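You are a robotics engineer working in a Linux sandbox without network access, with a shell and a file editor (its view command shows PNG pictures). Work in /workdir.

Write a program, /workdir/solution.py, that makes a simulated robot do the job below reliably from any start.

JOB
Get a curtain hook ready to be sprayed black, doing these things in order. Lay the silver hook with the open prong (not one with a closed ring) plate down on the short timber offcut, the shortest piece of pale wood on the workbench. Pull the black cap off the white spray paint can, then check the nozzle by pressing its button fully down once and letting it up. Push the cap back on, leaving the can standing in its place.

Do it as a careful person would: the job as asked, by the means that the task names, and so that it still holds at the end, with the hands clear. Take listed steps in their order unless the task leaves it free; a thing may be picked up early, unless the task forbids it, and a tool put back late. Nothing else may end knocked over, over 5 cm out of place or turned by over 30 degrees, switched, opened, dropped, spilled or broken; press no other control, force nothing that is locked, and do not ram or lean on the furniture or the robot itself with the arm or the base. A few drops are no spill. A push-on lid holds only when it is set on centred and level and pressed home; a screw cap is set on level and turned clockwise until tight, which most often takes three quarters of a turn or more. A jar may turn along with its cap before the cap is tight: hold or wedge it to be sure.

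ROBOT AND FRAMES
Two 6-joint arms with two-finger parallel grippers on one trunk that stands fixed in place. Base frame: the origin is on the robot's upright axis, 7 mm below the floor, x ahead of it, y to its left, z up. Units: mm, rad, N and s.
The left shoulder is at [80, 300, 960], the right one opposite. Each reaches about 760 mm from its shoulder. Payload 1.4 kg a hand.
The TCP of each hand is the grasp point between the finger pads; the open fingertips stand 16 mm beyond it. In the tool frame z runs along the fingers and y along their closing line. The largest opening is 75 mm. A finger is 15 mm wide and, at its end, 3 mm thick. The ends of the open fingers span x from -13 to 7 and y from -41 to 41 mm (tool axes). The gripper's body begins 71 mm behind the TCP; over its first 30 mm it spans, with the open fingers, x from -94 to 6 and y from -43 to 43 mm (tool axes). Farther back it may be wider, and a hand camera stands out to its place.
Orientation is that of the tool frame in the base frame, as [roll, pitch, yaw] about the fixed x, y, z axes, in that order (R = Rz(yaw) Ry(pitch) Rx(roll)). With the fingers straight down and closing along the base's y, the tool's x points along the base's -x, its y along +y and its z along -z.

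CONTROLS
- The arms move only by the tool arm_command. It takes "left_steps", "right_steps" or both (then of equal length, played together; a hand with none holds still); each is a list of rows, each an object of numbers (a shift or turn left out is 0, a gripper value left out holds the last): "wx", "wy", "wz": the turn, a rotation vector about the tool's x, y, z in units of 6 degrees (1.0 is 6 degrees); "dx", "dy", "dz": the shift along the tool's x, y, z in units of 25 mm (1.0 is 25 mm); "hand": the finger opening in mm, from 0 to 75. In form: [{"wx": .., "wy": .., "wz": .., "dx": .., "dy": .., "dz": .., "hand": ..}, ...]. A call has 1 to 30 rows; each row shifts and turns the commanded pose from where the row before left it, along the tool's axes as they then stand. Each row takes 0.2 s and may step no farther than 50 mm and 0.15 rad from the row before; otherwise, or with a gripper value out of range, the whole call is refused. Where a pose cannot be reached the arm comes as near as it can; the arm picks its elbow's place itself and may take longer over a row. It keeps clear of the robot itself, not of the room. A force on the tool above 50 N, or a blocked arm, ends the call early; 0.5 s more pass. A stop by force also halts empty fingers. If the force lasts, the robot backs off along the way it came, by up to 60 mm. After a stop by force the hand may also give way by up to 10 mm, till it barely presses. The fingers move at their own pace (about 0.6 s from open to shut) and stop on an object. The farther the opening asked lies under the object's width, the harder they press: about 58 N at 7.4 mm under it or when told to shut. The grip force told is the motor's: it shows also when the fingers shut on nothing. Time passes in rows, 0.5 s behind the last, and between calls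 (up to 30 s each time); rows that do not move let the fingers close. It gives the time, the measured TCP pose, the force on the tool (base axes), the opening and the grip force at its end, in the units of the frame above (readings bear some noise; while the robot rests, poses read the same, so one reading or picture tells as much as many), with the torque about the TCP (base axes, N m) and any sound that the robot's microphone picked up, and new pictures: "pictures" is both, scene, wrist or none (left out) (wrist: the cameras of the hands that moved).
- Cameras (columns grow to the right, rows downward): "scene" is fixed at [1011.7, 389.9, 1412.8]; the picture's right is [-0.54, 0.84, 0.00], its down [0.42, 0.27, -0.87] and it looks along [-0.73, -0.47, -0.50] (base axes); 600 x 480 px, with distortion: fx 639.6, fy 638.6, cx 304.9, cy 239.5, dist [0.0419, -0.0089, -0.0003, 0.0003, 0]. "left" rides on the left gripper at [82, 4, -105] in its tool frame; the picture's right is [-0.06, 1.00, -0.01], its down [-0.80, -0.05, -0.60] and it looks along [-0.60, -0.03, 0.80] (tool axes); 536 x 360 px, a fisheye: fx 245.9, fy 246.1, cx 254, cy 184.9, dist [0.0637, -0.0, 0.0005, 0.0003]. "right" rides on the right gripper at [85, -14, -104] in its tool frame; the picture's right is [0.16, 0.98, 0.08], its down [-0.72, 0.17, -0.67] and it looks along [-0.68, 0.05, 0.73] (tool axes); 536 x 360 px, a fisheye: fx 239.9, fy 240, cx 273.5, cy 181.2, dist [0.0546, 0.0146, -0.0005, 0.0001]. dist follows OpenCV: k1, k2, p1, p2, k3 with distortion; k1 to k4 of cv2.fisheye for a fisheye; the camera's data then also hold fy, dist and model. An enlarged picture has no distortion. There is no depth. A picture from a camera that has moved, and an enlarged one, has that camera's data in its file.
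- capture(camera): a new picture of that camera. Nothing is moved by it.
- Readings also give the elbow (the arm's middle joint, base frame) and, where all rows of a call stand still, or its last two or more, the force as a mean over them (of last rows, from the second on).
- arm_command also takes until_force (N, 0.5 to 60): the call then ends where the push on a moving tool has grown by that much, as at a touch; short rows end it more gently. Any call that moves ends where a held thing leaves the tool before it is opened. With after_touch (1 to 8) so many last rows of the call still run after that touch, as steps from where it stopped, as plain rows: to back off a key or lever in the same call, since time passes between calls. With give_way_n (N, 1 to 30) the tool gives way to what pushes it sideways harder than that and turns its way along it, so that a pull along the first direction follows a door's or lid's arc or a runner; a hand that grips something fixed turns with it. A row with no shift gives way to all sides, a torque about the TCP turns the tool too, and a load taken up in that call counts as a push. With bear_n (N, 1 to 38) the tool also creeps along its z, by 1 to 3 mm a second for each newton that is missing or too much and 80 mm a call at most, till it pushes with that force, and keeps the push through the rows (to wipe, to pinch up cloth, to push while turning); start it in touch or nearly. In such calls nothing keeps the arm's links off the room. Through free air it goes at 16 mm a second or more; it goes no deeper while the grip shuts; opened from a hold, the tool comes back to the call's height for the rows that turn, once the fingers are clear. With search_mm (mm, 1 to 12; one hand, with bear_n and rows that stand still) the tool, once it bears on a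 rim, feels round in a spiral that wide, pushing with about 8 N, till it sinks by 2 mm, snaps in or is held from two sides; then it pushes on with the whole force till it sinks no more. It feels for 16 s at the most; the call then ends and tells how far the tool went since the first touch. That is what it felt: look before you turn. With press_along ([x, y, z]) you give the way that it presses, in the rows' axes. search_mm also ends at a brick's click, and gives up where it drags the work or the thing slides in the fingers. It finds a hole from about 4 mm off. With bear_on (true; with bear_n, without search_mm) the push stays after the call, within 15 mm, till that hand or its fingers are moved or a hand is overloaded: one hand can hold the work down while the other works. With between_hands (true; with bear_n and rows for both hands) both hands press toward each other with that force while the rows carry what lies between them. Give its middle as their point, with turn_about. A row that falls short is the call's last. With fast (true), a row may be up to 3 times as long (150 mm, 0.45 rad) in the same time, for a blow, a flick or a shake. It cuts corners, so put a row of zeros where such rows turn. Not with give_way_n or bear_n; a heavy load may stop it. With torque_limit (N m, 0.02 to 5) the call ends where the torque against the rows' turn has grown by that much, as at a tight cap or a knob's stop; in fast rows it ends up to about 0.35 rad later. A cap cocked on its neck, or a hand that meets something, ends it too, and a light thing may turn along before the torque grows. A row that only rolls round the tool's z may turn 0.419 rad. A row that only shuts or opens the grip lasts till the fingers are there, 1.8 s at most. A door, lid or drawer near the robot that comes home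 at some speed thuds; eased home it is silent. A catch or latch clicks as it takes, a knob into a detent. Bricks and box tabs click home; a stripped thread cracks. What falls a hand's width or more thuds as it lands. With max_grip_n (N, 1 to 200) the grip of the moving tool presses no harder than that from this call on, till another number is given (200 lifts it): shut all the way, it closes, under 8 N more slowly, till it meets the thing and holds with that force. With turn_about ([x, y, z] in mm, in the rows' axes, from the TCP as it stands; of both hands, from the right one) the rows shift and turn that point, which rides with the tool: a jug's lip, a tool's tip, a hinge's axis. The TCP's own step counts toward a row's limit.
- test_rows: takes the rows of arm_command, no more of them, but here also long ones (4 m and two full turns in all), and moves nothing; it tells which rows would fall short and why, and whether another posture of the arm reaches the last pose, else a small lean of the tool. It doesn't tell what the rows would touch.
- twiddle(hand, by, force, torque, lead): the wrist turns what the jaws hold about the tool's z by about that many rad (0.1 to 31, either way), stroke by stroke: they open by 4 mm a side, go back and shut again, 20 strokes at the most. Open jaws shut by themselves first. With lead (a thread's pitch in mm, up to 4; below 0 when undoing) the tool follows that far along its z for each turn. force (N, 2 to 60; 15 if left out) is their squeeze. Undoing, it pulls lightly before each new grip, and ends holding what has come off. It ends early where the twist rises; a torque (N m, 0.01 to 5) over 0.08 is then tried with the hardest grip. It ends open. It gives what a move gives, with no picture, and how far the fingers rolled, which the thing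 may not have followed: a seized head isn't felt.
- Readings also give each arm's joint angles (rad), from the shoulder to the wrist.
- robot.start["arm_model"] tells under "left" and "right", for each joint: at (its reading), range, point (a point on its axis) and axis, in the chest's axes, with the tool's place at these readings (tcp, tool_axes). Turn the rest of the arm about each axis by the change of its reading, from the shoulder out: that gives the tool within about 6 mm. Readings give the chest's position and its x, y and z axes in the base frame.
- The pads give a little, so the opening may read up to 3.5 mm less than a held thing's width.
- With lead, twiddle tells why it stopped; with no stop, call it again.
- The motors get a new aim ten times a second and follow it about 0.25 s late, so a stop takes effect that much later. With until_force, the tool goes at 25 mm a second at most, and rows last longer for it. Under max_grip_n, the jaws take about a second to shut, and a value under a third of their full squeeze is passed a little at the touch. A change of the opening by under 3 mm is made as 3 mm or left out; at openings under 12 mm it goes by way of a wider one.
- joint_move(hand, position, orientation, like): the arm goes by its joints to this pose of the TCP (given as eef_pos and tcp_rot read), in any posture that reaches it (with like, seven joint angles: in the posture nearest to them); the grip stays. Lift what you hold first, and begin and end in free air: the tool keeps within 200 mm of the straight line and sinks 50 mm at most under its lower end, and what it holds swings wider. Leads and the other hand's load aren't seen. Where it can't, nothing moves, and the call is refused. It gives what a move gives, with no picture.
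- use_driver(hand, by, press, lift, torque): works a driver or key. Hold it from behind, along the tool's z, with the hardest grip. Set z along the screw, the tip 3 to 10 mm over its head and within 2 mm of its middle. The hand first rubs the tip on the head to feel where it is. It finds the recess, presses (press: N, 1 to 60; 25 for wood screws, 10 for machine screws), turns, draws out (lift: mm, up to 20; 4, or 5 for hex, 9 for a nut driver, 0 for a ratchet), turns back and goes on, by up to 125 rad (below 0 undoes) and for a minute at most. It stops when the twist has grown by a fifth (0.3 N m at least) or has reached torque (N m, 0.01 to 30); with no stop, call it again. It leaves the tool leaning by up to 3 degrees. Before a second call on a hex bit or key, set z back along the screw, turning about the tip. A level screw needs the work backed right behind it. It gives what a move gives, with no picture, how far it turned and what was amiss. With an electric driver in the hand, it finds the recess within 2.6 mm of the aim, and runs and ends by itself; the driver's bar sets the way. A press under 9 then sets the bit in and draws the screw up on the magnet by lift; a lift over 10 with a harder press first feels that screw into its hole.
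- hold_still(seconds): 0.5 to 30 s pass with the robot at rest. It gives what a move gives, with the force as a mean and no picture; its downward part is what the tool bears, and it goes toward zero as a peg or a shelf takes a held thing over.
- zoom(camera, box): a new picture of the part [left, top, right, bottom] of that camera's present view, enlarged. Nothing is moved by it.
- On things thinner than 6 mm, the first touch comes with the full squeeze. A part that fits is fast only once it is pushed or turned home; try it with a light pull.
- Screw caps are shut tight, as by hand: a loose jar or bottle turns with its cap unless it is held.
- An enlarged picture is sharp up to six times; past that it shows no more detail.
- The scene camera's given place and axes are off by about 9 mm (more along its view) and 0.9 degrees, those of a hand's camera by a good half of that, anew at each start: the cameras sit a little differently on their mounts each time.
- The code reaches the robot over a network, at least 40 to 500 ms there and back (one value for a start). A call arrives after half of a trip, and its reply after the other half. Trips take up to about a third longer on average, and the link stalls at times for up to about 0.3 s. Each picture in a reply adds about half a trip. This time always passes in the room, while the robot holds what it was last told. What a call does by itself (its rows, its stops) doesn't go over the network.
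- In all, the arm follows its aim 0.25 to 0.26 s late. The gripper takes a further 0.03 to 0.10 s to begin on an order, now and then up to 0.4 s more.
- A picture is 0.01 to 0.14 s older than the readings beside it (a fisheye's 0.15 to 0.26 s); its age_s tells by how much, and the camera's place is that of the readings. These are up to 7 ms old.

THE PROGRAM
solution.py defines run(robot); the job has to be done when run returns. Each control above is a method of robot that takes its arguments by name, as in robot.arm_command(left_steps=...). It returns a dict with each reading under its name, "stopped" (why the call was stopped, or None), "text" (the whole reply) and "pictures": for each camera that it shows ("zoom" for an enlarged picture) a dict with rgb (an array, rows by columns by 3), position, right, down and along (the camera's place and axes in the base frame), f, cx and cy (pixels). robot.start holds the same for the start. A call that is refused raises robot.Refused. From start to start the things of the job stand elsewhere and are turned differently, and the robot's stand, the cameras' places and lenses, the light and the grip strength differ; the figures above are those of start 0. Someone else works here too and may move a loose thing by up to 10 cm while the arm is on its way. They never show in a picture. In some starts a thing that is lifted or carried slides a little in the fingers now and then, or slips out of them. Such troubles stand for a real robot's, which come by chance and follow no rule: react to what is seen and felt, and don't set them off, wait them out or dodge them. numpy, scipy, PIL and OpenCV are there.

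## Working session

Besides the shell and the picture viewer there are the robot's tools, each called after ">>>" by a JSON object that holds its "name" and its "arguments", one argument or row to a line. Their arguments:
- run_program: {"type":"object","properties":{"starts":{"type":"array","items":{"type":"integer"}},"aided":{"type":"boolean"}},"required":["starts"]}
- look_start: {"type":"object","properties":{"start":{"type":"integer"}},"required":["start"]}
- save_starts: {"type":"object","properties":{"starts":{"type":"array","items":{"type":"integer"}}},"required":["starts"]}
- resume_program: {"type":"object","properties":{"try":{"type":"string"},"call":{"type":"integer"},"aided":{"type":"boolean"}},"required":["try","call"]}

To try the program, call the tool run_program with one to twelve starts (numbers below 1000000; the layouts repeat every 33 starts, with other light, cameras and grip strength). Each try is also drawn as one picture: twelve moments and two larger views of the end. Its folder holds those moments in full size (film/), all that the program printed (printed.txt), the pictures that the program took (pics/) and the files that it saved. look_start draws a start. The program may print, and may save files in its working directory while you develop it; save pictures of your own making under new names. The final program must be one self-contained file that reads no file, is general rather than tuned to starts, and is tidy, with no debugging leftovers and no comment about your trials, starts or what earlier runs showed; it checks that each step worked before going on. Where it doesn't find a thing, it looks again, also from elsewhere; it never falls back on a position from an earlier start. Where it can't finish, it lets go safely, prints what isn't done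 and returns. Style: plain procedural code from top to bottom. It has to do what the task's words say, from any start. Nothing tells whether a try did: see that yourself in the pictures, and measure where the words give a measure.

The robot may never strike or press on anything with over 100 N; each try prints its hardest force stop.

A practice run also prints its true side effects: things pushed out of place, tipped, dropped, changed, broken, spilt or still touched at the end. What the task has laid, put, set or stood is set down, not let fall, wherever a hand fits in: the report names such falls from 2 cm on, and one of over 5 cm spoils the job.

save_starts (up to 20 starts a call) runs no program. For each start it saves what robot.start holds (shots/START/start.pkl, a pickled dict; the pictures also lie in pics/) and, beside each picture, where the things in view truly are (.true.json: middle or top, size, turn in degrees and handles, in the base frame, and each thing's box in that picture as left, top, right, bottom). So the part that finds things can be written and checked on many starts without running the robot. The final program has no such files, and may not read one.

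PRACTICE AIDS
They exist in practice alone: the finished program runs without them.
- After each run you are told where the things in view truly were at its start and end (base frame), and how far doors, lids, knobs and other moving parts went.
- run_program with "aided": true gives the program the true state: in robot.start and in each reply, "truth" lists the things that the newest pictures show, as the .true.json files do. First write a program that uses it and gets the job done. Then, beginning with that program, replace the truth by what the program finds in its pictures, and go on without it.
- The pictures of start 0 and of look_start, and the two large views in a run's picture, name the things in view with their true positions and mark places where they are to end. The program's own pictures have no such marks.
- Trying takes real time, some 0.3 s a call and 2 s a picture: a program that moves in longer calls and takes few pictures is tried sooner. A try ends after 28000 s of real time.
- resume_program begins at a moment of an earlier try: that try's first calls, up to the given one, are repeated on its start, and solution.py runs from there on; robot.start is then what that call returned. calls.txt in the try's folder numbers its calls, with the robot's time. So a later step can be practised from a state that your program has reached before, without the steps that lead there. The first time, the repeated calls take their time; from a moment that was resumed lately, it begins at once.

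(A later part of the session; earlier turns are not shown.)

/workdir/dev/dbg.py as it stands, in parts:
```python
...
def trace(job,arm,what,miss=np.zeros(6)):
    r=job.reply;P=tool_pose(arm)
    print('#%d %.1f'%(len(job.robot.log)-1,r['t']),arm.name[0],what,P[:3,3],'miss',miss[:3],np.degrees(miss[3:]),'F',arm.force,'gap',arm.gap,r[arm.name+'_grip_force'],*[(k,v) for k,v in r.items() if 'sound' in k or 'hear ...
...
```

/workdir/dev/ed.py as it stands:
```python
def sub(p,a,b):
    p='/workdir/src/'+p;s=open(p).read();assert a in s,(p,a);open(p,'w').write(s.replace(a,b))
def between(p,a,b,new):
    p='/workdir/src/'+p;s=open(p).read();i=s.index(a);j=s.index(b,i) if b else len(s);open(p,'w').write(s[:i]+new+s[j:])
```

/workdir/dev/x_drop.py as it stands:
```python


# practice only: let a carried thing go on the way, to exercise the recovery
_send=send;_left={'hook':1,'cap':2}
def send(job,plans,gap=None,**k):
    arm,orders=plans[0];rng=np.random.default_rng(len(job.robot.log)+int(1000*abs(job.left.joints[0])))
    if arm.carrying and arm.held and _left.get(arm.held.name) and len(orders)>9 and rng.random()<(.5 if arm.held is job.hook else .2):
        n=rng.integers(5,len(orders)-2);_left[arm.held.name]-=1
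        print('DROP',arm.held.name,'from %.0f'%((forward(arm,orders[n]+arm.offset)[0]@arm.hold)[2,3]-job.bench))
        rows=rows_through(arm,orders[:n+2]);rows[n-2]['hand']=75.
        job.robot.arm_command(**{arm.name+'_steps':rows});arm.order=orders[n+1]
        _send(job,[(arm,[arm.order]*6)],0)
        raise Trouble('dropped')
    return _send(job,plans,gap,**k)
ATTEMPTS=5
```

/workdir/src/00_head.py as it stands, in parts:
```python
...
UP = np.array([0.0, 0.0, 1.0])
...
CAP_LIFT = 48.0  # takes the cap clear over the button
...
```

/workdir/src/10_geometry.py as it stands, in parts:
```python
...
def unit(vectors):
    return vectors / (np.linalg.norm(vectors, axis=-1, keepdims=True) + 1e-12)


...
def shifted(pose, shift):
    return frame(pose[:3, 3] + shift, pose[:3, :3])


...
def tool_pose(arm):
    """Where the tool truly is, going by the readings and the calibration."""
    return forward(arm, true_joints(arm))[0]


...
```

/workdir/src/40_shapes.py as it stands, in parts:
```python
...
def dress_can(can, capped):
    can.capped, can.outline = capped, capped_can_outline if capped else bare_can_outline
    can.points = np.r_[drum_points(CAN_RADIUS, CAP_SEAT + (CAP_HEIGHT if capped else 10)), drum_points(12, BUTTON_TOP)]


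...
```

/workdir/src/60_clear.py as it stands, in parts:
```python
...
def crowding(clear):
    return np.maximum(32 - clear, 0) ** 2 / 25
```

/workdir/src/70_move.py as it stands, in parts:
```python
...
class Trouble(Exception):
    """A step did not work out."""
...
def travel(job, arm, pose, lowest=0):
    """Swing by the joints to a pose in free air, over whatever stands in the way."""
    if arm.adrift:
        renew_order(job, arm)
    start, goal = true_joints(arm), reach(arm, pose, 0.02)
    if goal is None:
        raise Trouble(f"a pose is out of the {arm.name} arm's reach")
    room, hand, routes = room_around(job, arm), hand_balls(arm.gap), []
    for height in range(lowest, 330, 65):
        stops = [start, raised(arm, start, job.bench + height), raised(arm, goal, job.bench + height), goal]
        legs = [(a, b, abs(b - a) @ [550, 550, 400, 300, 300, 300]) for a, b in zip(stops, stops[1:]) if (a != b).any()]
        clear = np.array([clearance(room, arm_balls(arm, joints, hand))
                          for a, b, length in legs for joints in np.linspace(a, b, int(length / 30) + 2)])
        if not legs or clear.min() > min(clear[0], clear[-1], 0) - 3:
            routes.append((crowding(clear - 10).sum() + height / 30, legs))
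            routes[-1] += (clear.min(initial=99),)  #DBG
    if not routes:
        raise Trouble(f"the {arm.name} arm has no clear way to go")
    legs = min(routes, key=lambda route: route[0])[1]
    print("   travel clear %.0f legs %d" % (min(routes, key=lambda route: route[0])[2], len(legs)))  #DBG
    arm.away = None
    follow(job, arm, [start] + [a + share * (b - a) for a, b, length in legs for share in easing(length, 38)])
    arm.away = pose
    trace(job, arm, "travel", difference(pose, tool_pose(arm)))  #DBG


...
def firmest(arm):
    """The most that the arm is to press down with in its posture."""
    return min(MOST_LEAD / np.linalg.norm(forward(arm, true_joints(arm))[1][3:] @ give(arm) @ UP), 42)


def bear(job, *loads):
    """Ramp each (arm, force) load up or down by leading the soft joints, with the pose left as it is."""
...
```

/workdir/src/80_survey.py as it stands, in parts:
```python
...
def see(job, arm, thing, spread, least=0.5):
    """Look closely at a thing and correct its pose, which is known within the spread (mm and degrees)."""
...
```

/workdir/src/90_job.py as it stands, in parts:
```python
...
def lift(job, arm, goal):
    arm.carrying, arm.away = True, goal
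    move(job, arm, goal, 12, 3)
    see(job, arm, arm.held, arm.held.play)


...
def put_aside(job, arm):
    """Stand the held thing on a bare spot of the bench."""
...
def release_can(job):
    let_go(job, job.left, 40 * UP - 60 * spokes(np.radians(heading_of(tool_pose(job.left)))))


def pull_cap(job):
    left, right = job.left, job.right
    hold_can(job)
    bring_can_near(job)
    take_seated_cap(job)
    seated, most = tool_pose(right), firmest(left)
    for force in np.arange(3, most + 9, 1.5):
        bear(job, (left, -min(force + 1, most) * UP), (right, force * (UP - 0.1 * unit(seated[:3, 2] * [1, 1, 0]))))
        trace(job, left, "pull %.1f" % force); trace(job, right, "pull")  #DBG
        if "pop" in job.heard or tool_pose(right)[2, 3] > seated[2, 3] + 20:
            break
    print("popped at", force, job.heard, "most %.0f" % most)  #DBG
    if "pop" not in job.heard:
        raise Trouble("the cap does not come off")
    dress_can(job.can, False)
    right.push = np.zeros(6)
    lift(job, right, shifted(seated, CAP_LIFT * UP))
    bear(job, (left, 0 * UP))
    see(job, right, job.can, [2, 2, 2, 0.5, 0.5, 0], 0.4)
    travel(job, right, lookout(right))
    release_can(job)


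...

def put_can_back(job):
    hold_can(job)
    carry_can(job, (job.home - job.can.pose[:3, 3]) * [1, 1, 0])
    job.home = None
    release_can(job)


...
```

>>> {"name": "run_program", "arguments": {
  "starts": [55,56,57,58,62,63],
  "aided": true
}}

```text
start 55: the program ran to its end; ended at 708 s after 377 calls; force stops 0; side effects: open hook was dropped, not set down; picture: runs/029_start55/film.png
truly, at the start (base frame, mm): open hook middle [589.0, 161.0, 826.0], turned 179.0 degrees; timber offcut middle [513.0, 24.0, 822.0], turned 9.0 degrees; spray paint can middle [460.0, -170.0, 892.0], turned -88.0 degrees; spray can cap middle [460.0, -170.0, 986.0], turned -88.0 degrees; glue bottle middle [633.0, -203.0, 890.0], turned 165.0 degrees; long driver bit middle [684.0, -329.0, 850.0], turned -133.0 degrees; pilot bit middle [711.0, -300.0, 860.0], turned -133.0 degrees; bit block middle [711.0, -300.0, 820.0], turned -133.0 degrees; drill battery middle [718.0, -436.0, 833.0], turned -100.0 degrees; ring hook middle [726.0, 186.0, 813.0], turned -47.0 degrees; hook ring middle [742.0, 201.0, 809.0], turned to -7.0 degrees (shut -7.0, open 187.0); wood screw middle [675.0, -31.0, 806.0], turned 68.0 degrees; ring hook middle [736.0, 92.0, 813.0], turned -160.0 degrees; drill battery middle [764.0, -100.0, 833.0], turned -85.0 degrees; hook ring middle [743.0, 71.0, 809.0], turned to -7.0 degrees (shut -7.0, open 187.0); two-by-four middle [741.0, 555.0, 822.0], turned -90.0 degrees
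truly, at the end (base frame, mm): open hook middle [592.0, 177.0, 813.0], turned 160.0 degrees; timber offcut middle [513.0, 24.0, 822.0], turned 9.0 degrees; spray paint can middle [460.0, -170.0, 892.0], turned -88.0 degrees; spray can cap middle [460.0, -170.0, 986.0], turned -88.0 degrees; glue bottle middle [633.0, -203.0, 890.0], turned 165.0 degrees; long driver bit middle [684.0, -329.0, 850.0], turned -133.0 degrees
truly, parts that move: hook ring turns from -7 (shut) to 187 (open) degrees: -7 at the start, -7 to -7 on the way, -7 at the end; hook ring turns from -7 (shut) to 187 (open) degrees: -7 at the start, -7 to -7 on the way, -7 at the end; hook ring turns from -7 (shut) to 187 (open) degrees: -7 at the start, -7 to -7 on the way, -7 at the end; blue drill direction switch slides from -5 (shut) to 5 (open) mm: 5 at the start, 5 to 5 on the way, 5 at the end; blue drill speed switch slides from 0 (shut) to 13 (open) mm: 0 at the start, 0 to 0 on the way, 0 at the end; hook ring turns from -7 (shut) to 187 (open) degrees: -7 at the start, -7 to -7 on the way, -7 at the end; hook ring turns from -7 (shut) to 187 (open) degrees: -7 at the start, -7 to -7 on the way, -7 at the end; blue drill lamp switch slides from 0 (shut) to 13 (open) mm: 0 at the start, 0 to 0 on the way, 0 at the end
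DROP hook from 141
HEARD thud 62
Trouble: dropped.
Trouble: the hook is not to be seen.
Trouble: the hook is not to be seen.
Trouble: the hook is not to be seen.
Trouble: the hook is not to be seen.
Not done: laying the hook, testing the nozzle, pushing the cap on
cpu 82 calls 378

start 56: the program ran to its end; ended at 712 s after 353 calls; force stops 0; side effects: spray can/cap on the floor; picture: runs/029_start56/film.png
truly, at the start (base frame, mm): open hook middle [596.0, 135.0, 828.0], turned 162.0 degrees; timber offcut middle [571.0, -17.0, 823.0], turned 11.0 degrees; spray paint can middle [444.0, -123.0, 894.0], turned 32.0 degrees; glue bottle middle [546.0, -389.0, 892.0], turned 147.0 degrees; spray can cap middle [444.0, -123.0, 987.0], turned 32.0 degrees; long driver bit middle [727.0, -317.0, 852.0], turned -134.0 degrees; ring hook middle [716.0, 177.0, 815.0], turned -86.0 degrees; pilot bit middle [755.0, -288.0, 862.0], turned -134.0 degrees; bit block middle [755.0, -288.0, 821.0], turned -134.0 degrees; hook ring middle [738.0, 178.0, 810.0], turned to -7.0 degrees (shut -7.0, open 187.0); ring hook middle [727.0, 87.0, 815.0], turned -145.0 degrees; drill battery middle [762.0, -110.0, 834.0], turned -83.0 degrees; two-by-four middle [723.0, 543.0, 823.0], turned -88.0 degrees; hook ring middle [740.0, 69.0, 810.0], turned to -7.0 degrees (shut -7.0, open 187.0); wood screw middle [704.0, -17.0, 808.0], turned 25.0 degrees; blue cordless drill middle [773.0, -109.0, 971.0], turned -83.0 degrees
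truly, at the end (base frame, mm): open hook middle [574.0, -20.0, 866.0], turned 171.0 degrees; timber offcut middle [571.0, -17.0, 823.0], turned 11.0 degrees; spray paint can middle [445.0, -124.0, 894.0], turned 32.0 degrees; spray button middle [445.0, -124.0, 994.0], slid to -0.0 (shut 0.0, open 4.0); glue bottle middle [546.0, -389.0, 892.0], turned 147.0 degrees
truly, parts that move: hook ring turns from -7 (shut) to 187 (open) degrees: -7 at the start, -7 to -7 on the way, -7 at the end; hook ring turns from -7 (shut) to 187 (open) degrees: -7 at the start, -7 to -7 on the way, -7 at the end; hook ring turns from -7 (shut) to 187 (open) degrees: -7 at the start, -7 to -7 on the way, -7 at the end; blue drill direction switch slides from -5 (shut) to 5 (open) mm: 5 at the start, 5 to 5 on the way, 5 at the end; blue drill speed switch slides from 0 (shut) to 13 (open) mm: 0 at the start, 0 to 0 on the way, 0 at the end; hook ring turns from -7 (shut) to 187 (open) degrees: -7 at the start, -7 to -7 on the way, -7 at the end; hook ring turns from -7 (shut) to 187 (open) degrees: -7 at the start, -7 to -7 on the way, -7 at the end; blue drill lamp switch slides from 0 (shut) to 13 (open) mm: 0 at the start, 0 to 0 on the way, 0 at the end
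DROP hook from 40
Trouble: dropped.
popped at 4.5 pop most 19
pressed 3.7 at 24 of 42
DROP cap from 273
HEARD thud, thud 239
HEARD thud, thud 240
Trouble: dropped.
Trouble: the cap is not to be seen.
Trouble: the cap is not to be seen.
Trouble: the cap is not to be seen.
Not done: pushing the cap on
cpu 93 calls 354

start 57: the program ran to its end; ended at 737 s after 297 calls; force stops 0; side effects: spray can/cap on the floor; picture: runs/029_start57/film.png
truly, at the start (base frame, mm): open hook middle [439.0, 318.0, 827.0], turned 172.0 degrees; timber offcut middle [558.0, 199.0, 823.0], turned 162.0 degrees; spray paint can middle [461.0, -46.0, 893.0], turned -91.0 degrees; glue bottle middle [496.0, 450.0, 891.0], turned 120.0 degrees; spray can cap middle [461.0, -46.0, 987.0], turned -91.0 degrees; ring hook middle [713.0, 284.0, 814.0], turned -124.0 degrees; hook ring middle [731.0, 272.0, 810.0], turned to -7.0 degrees (shut -7.0, open 187.0); pilot bit middle [702.0, -146.0, 861.0], turned -62.0 degrees; long driver bit middle [721.0, -181.0, 851.0], turned -62.0 degrees; bit block middle [702.0, -146.0, 821.0], turned -62.0 degrees; wood screw middle [680.0, 108.0, 807.0], turned -1.0 degrees; ring hook middle [726.0, 194.0, 814.0], turned -122.0 degrees; drill battery middle [757.0, -320.0, 834.0], turned -113.0 degrees; hook ring middle [745.0, 182.0, 810.0], turned to -7.0 degrees (shut -7.0, open 187.0); wood screw middle [757.0, 86.0, 807.0], turned 134.0 degrees; ring hook middle [831.0, 299.0, 814.0], turned -39.0 degrees
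truly, at the end (base frame, mm): open hook middle [552.0, 203.0, 865.0], turned 162.0 degrees; timber offcut middle [558.0, 199.0, 823.0], turned 162.0 degrees; spray paint can middle [462.0, -45.0, 893.0], turned -91.0 degrees; spray button middle [462.0, -45.0, 993.0], slid to -0.0 (shut 0.0, open 4.0); glue bottle middle [496.0, 450.0, 891.0], turned 120.0 degrees
truly, parts that move: hook ring turns from -7 (shut) to 187 (open) degrees: -7 at the start, -7 to -7 on the way, -7 at the end; hook ring turns from -7 (shut) to 187 (open) degrees: -7 at the start, -7 to -7 on the way, -7 at the end; blue drill speed switch slides from 0 (shut) to 13 (open) mm: 0 at the start, 0 to 0 on the way, 0 at the end; blue drill direction switch slides from -5 (shut) to 5 (open) mm: 5 at the start, 5 to 5 on the way, 5 at the end; hook ring turns from -7 (shut) to 187 (open) degrees: -7 at the start, -7 to -7 on the way, -7 at the end; hook ring turns from -7 (shut) to 187 (open) degrees: -7 at the start, -7 to -7 on the way, -7 at the end; blue drill clutch collar turns from 0 (shut) to 300 (open) degrees: 120 at the start, 120 to 120 on the way, 120 at the end; blue drill chuck turns from 0 (shut) to 360 (open) degrees: -0 at the start, -0 to -0 on the way, -0 at the end
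DROP hook from 78
Trouble: dropped.
popped at 12.0 pop most 20
DROP cap from 322
HEARD thud 143
Trouble: dropped.
Trouble: the cap is not to be seen.
Trouble: the cap is not to be seen.
Trouble: the cap is not to be seen.
Not done: testing the nozzle, pushing the cap on
cpu 88 calls 298

start 58: the program ran to its end; ended at 523 s after 243 calls; force stops 0; side effects: spray can/cap on the floor; open hook was dropped, not set down; picture: runs/029_start58/film.png
truly, at the start (base frame, mm): open hook middle [570.0, 144.0, 820.0], turned -117.0 degrees; timber offcut middle [489.0, -13.0, 816.0], turned 2.0 degrees; spray paint can middle [416.0, -127.0, 887.0], turned 31.0 degrees; glue bottle middle [544.0, -423.0, 885.0], turned 23.0 degrees; spray can cap middle [416.0, -127.0, 980.0], turned 31.0 degrees; pilot bit middle [618.0, -284.0, 855.0], turned -91.0 degrees; long driver bit middle [618.0, -324.0, 845.0], turned -91.0 degrees; bit block middle [618.0, -284.0, 814.0], turned -91.0 degrees; ring hook middle [672.0, 196.0, 807.0], turned -34.0 degrees; hook ring middle [684.0, 214.0, 803.0], turned to -7.0 degrees (shut -7.0, open 187.0); drill battery middle [717.0, -376.0, 827.0], turned -52.0 degrees; ring hook middle [660.0, 99.0, 807.0], turned -118.0 degrees; hook ring middle [680.0, 89.0, 803.0], turned to -7.0 degrees (shut -7.0, open 187.0); drill battery middle [693.0, -88.0, 827.0], turned -88.0 degrees; wood screw middle [620.0, 22.0, 800.0], turned -3.0 degrees; blue cordless drill middle [704.0, -87.0, 964.0], turned -88.0 degrees
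truly, at the end (base frame, mm): open hook middle [501.0, -17.0, 858.0], turned -174.0 degrees; timber offcut middle [489.0, -13.0, 816.0], turned 2.0 degrees; spray paint can middle [415.0, -130.0, 887.0], turned 32.0 degrees; spray button middle [415.0, -130.0, 986.0], slid to -0.0 (shut 0.0, open 4.0); glue bottle middle [544.0, -423.0, 885.0], turned 23.0 degrees; long driver bit middle [618.0, -324.0, 845.0], turned -91.0 degrees; pilot bit middle [618.0, -284.0, 855.0], turned -91.0 degrees; bit block middle [618.0, -284.0, 814.0], turned -91.0 degrees; drill battery middle [717.0, -376.0, 827.0], turned -52.0 degrees
truly, parts that move: hook ring turns from -7 (shut) to 187 (open) degrees: -7 at the start, -7 to -7 on the way, -7 at the end; hook ring turns from -7 (shut) to 187 (open) degrees: -7 at the start, -7 to -7 on the way, -7 at the end; blue drill direction switch slides from -5 (shut) to 5 (open) mm: 5 at the start, 5 to 5 on the way, 5 at the end; hook ring turns from -7 (shut) to 187 (open) degrees: -7 at the start, -7 to -7 on the way, -7 at the end; blue drill lamp switch slides from 0 (shut) to 13 (open) mm: 0 at the start, 0 to 0 on the way, 0 at the end; blue drill speed switch slides from 0 (shut) to 13 (open) mm: 0 at the start, 0 to 0 on the way, 0 at the end; blue drill trigger slides from 0 (shut) to 9 (open) mm: -0 at the start, -0 to -0 on the way, -0 at the end; blue drill clutch collar turns from 0 (shut) to 300 (open) degrees: 120 at the start, 120 to 120 on the way, 120 at the end
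DROP hook from 144
Trouble: dropped.
wider can
popped at 10.5 pop most 19
DROP cap from 259
HEARD thud, thud 141
HEARD thud 142
Trouble: dropped.
Trouble: the cap is not to be seen.
Trouble: the cap is not to be seen.
Trouble: the cap is not to be seen.
Not done: testing the nozzle, pushing the cap on
cpu 82 calls 244

start 62: the program ran to its end; ended at 866 s after 383 calls; force stops 0; side effects: none; picture: runs/029_start62/film.png
truly, at the start (base frame, mm): open hook middle [457.0, 189.0, 826.0], turned -38.0 degrees; timber offcut middle [583.0, 44.0, 821.0], turned 78.0 degrees; spray paint can middle [504.0, -106.0, 892.0], turned 59.0 degrees; glue bottle middle [555.0, -328.0, 890.0], turned 116.0 degrees; spray can cap middle [504.0, -106.0, 985.0], turned 59.0 degrees; long driver bit middle [708.0, -323.0, 850.0], turned -95.0 degrees; pilot bit middle [712.0, -283.0, 860.0], turned -95.0 degrees; bit block middle [712.0, -283.0, 819.0], turned -95.0 degrees; ring hook middle [715.0, 186.0, 813.0], turned -91.0 degrees; hook ring middle [737.0, 186.0, 808.0], turned to -7.0 degrees (shut -7.0, open 187.0); drill battery middle [740.0, -441.0, 832.0], turned -125.0 degrees; wood screw middle [659.0, 4.0, 806.0], turned -17.0 degrees; ring hook middle [738.0, 92.0, 813.0], turned -100.0 degrees; hook ring middle [760.0, 88.0, 808.0], turned to -7.0 degrees (shut -7.0, open 187.0); two-by-four middle [732.0, 556.0, 821.0], turned -89.0 degrees; drill battery middle [768.0, -98.0, 832.0], turned -84.0 degrees
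truly, at the end (base frame, mm): open hook middle [598.0, 78.0, 864.0], turned -82.0 degrees; timber offcut middle [583.0, 44.0, 821.0], turned 78.0 degrees; spray paint can middle [505.0, -106.0, 892.0], turned 59.0 degrees; glue bottle middle [555.0, -328.0, 890.0], turned 116.0 degrees; spray can cap middle [494.0, -120.0, 980.0], turned 146.0 degrees; long driver bit middle [708.0, -323.0, 850.0], turned -95.0 degrees
truly, parts that move: hook ring turns from -7 (shut) to 187 (open) degrees: -7 at the start, -7 to -7 on the way, -7 at the end; hook ring turns from -7 (shut) to 187 (open) degrees: -7 at the start, -7 to -7 on the way, -7 at the end; hook ring turns from -7 (shut) to 187 (open) degrees: -7 at the start, -7 to -7 on the way, -7 at the end; blue drill speed switch slides from 0 (shut) to 13 (open) mm: 0 at the start, 0 to 0 on the way, 0 at the end; hook ring turns from -7 (shut) to 187 (open) degrees: -7 at the start, -7 to -7 on the way, -7 at the end; hook ring turns from -7 (shut) to 187 (open) degrees: -7 at the start, -7 to -7 on the way, -7 at the end; blue drill lamp switch slides from 0 (shut) to 13 (open) mm: 0 at the start, 0 to 0 on the way, 0 at the end; blue drill trigger slides from 0 (shut) to 9 (open) mm: -0 at the start, -0 to -0 on the way, -0 at the end
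DROP hook from 46
Trouble: dropped.
popped at 4.5 pop most 19
DROP cap from 28
Trouble: dropped.
pressed 4.0 at 24 of 37
DROP cap from 263
HEARD thud 313
Trouble: dropped.
Trouble: the cap is not to be seen.
Trouble: the cap is not to be seen.
Not done: pushing the cap on
cpu 106 calls 384

start 63: the program ran to its end; ended at 730 s after 324 calls; force stops 0; side effects: none; picture: runs/029_start63/film.png
truly, at the start (base frame, mm): open hook middle [491.0, 279.0, 823.0], turned 142.0 degrees; timber offcut middle [480.0, 59.0, 818.0], turned 4.0 degrees; spray paint can middle [520.0, -147.0, 889.0], turned 109.0 degrees; glue bottle middle [437.0, 493.0, 887.0], turned -88.0 degrees; spray can cap middle [520.0, -147.0, 982.0], turned 109.0 degrees; drill battery middle [671.0, -354.0, 829.0], turned -112.0 degrees; pilot bit middle [728.0, -225.0, 857.0], turned -65.0 degrees; bit block middle [728.0, -225.0, 816.0], turned -65.0 degrees; long driver bit middle [745.0, -261.0, 847.0], turned -65.0 degrees; drill battery middle [710.0, -58.0, 829.0], turned -83.0 degrees; blue cordless drill middle [720.0, -56.0, 966.0], turned -83.0 degrees; two-by-four middle [667.0, 596.0, 818.0], turned -88.0 degrees; wood screw middle [632.0, 49.0, 803.0], turned -3.0 degrees; blue drill direction switch middle [735.0, -59.0, 997.0], slid to 5.0 (shut -5.0, open 5.0); blue drill trigger middle [757.0, -52.0, 974.0], slid to -0.0 (shut 0.0, open 9.0)
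truly, at the end (base frame, mm): open hook middle [481.0, 60.0, 861.0], turned -176.0 degrees; timber offcut middle [480.0, 59.0, 818.0], turned 4.0 degrees; spray paint can middle [520.0, -148.0, 889.0], turned 109.0 degrees; glue bottle middle [437.0, 493.0, 887.0], turned -88.0 degrees; spray can cap middle [507.0, -159.0, 976.0], turned 141.0 degrees; drill battery middle [671.0, -354.0, 829.0], turned -112.0 degrees; ring hook middle [645.0, 221.0, 810.0], turned -131.0 degrees
truly, parts that move: blue drill direction switch slides from -5 (shut) to 5 (open) mm: 5 at the start, 5 to 5 on the way, 5 at the end; blue drill trigger slides from 0 (shut) to 9 (open) mm: -0 at the start, -0 to -0 on the way, -0 at the end; blue drill speed switch slides from 0 (shut) to 13 (open) mm: 0 at the start, 0 to 0 on the way, 0 at the end; hook ring turns from -7 (shut) to 187 (open) degrees: -7 at the start, -7 to -7 on the way, -7 at the end; hook ring turns from -7 (shut) to 187 (open) degrees: -7 at the start, -7 to -7 on the way, -7 at the end; hook ring turns from -7 (shut) to 187 (open) degrees: -7 at the start, -7 to -7 on the way, -7 at the end; blue drill clutch collar turns from 0 (shut) to 300 (open) degrees: 120 at the start, 120 to 120 on the way, 120 at the end; hook ring turns from -7 (shut) to 187 (open) degrees: -7 at the start, -7 to -7 on the way, -7 at the end
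DROP hook from 55
Trouble: dropped.
popped at 6.0 pop most 18
pressed 3.9 at 28 of 34
DROP cap from 231
HEARD thud 210
Trouble: dropped.
Trouble: the cap is not to be seen.
Trouble: the cap is not to be seen.
Trouble: the cap is not to be seen.
Not done: pushing the cap on
cpu 95 calls 325
```

```bash
cd /workdir/dev
python3 - <<'EOF'
from ed import *
f='90_job.py'
between(f,'    seated, most = tool_pose(right), firmest(left)','def put_can_back(job):','''    seated, holding, most = tool_pose(right), tool_pose(left), firmest(left)
    for force in np.arange(3, most + 9, 1.5):
        bear(job, (left, -min(force + 1, most) * UP), (right, force * (UP - 0.1 * unit(seated[:3, 2] * [1, 1, 0]))))
        trace(job, left, "pull %.1f" % force); trace(job, right, "pull")  #DBG
        if "pop" in job.heard or (tool_pose(right) - seated - tool_pose(left) + holding)[2, 3] > 30:
            break
    else:
        raise Trouble("the cap does not come off")
    print("popped at", force, job.heard, "most %.0f" % most)  #DBG
    dress_can(job.can, False)
    right.push = np.zeros(6)
    lift(job, right, shifted(seated, CAP_LIFT * UP))
    bear(job, (left, 0 * UP))
    see(job, right, job.can, [2, 2, 2, 0.5, 0.5, 0], 0.4)


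def park_cap(job):
    put_aside(job, job.right)
    job.cap.outline = parked_cap_outline
    see(job, job.right, job.cap, [3, 3, 2, 1, 1, 0])
    if job.left.held:
        release_can(job)


''')
f='70_move.py'
sub(f,'range(lowest, 330, 65)','range(lowest, 330, 32)')
sub(f,'crowding(clear - 10).sum() + height / 30','crowding(clear - 10).sum() + height / (3 if arm.carrying else 30)')
EOF
grep -h "TRUE.*spray can cap" ../runs/029_start6[23]/trace.txt | grep -v " [0-9]$" | tail -n 20 | awk '$NF>15'; for r in ../runs/028*; do grep " pull " $r/trace.txt | grep "^#" | sed 's/\[ */[/;s/pull [0-9.]* /pull /' | awk '{z=$7+0} $3=="l"{if(!l0)l0=z;l=z-l0} $3=="r"{if(!r0)r0=z;printf "%.0f ",z-r0-l}'; echo; done; grep -h "plan park" ../runs/02[678]*/trace.txt | awk '{printf "%s %s; ",$3,$4}'
```

```text
   TRUE 313 spray can cap [494.0, -120.0, 980.0] 146.0 30
   TRUE 210 spray can cap [507.0, -159.0, 976.0] 141.0 31
0 1 2 3 5 6 8 61 
0 1 2 12 
0 0 12 
0 0 1 2 4 5 6 49 
0 0 4 
0 1 2 2 3 4 32 
0 6 
0 0 1 1 3 3 3 4 55 
[ 519.3; [ 519.5; [ 540.2; [ 440.8; [ 500.6; [ 460.3; [ 459.5; [ 519.1; [ 480.3; [ 439.2; [ 420.3; [ 439.4; [ 479.4; [ 498.9; [ 439.8; [ 478.2; [ 460.8; [ 539.9; 
```

```bash
cd /workdir && ls src dev && cat dev/build.sh && wc -l src/*.py
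```

```text
dev:
bare_bench.py
build.sh
cal.pkl
dbg.py
ed.py
exp1.py
exp2.py
exp3.py
geo.py
kin.py
lib.py
m.png
m0.png
m1.png
m2.png
mkpulse.py
mont.py
o0.txt
o1.txt
probe2.py
probe3.py
probe4.py
probe_common.py
sfm.py
src_before_recovery
src_planA
src_run025
t1.py
t10.py
t11.py
t12.py
t13.py
t14.py
t15.py
t16.py
t17.py
t18.py
t19.py
t2.py
t20.py
t3.py
t4.py
t40.py
t41.py
t42.py
t43.py
t44.py
t45.py
t46.py
t5.py
t6.py
t7.py
t8.py
t9.py
truecam.py
truth.py
x_drop.py
x_pulse.py

src:
00_head.py
10_geometry.py
20_fit.py
30_calibrate.py
40_shapes.py
50_find.py
60_clear.py
70_move.py
80_survey.py
90_job.py
#!/bin/bash
# dev/build.sh [extra.py]  -> debug build;  dev/build.sh final -> clean build
cd /workdir
if [ "$1" = final ]; then cat src/*.py | grep -v '#DBG' > solution.py; else cat src/*.py $1 dev/dbg.py > solution.py; fi
python3 -m pyflakes solution.py 2>/dev/null || python3 -c "compile(open('solution.py').read(),'s','exec')"
   47 src/00_head.py
  212 src/10_geometry.py
  104 src/20_fit.py
  108 src/30_calibrate.py
  160 src/40_shapes.py
  108 src/50_find.py
   91 src/60_clear.py
  173 src/70_move.py
  199 src/80_survey.py
  499 src/90_job.py
 1701 total
```

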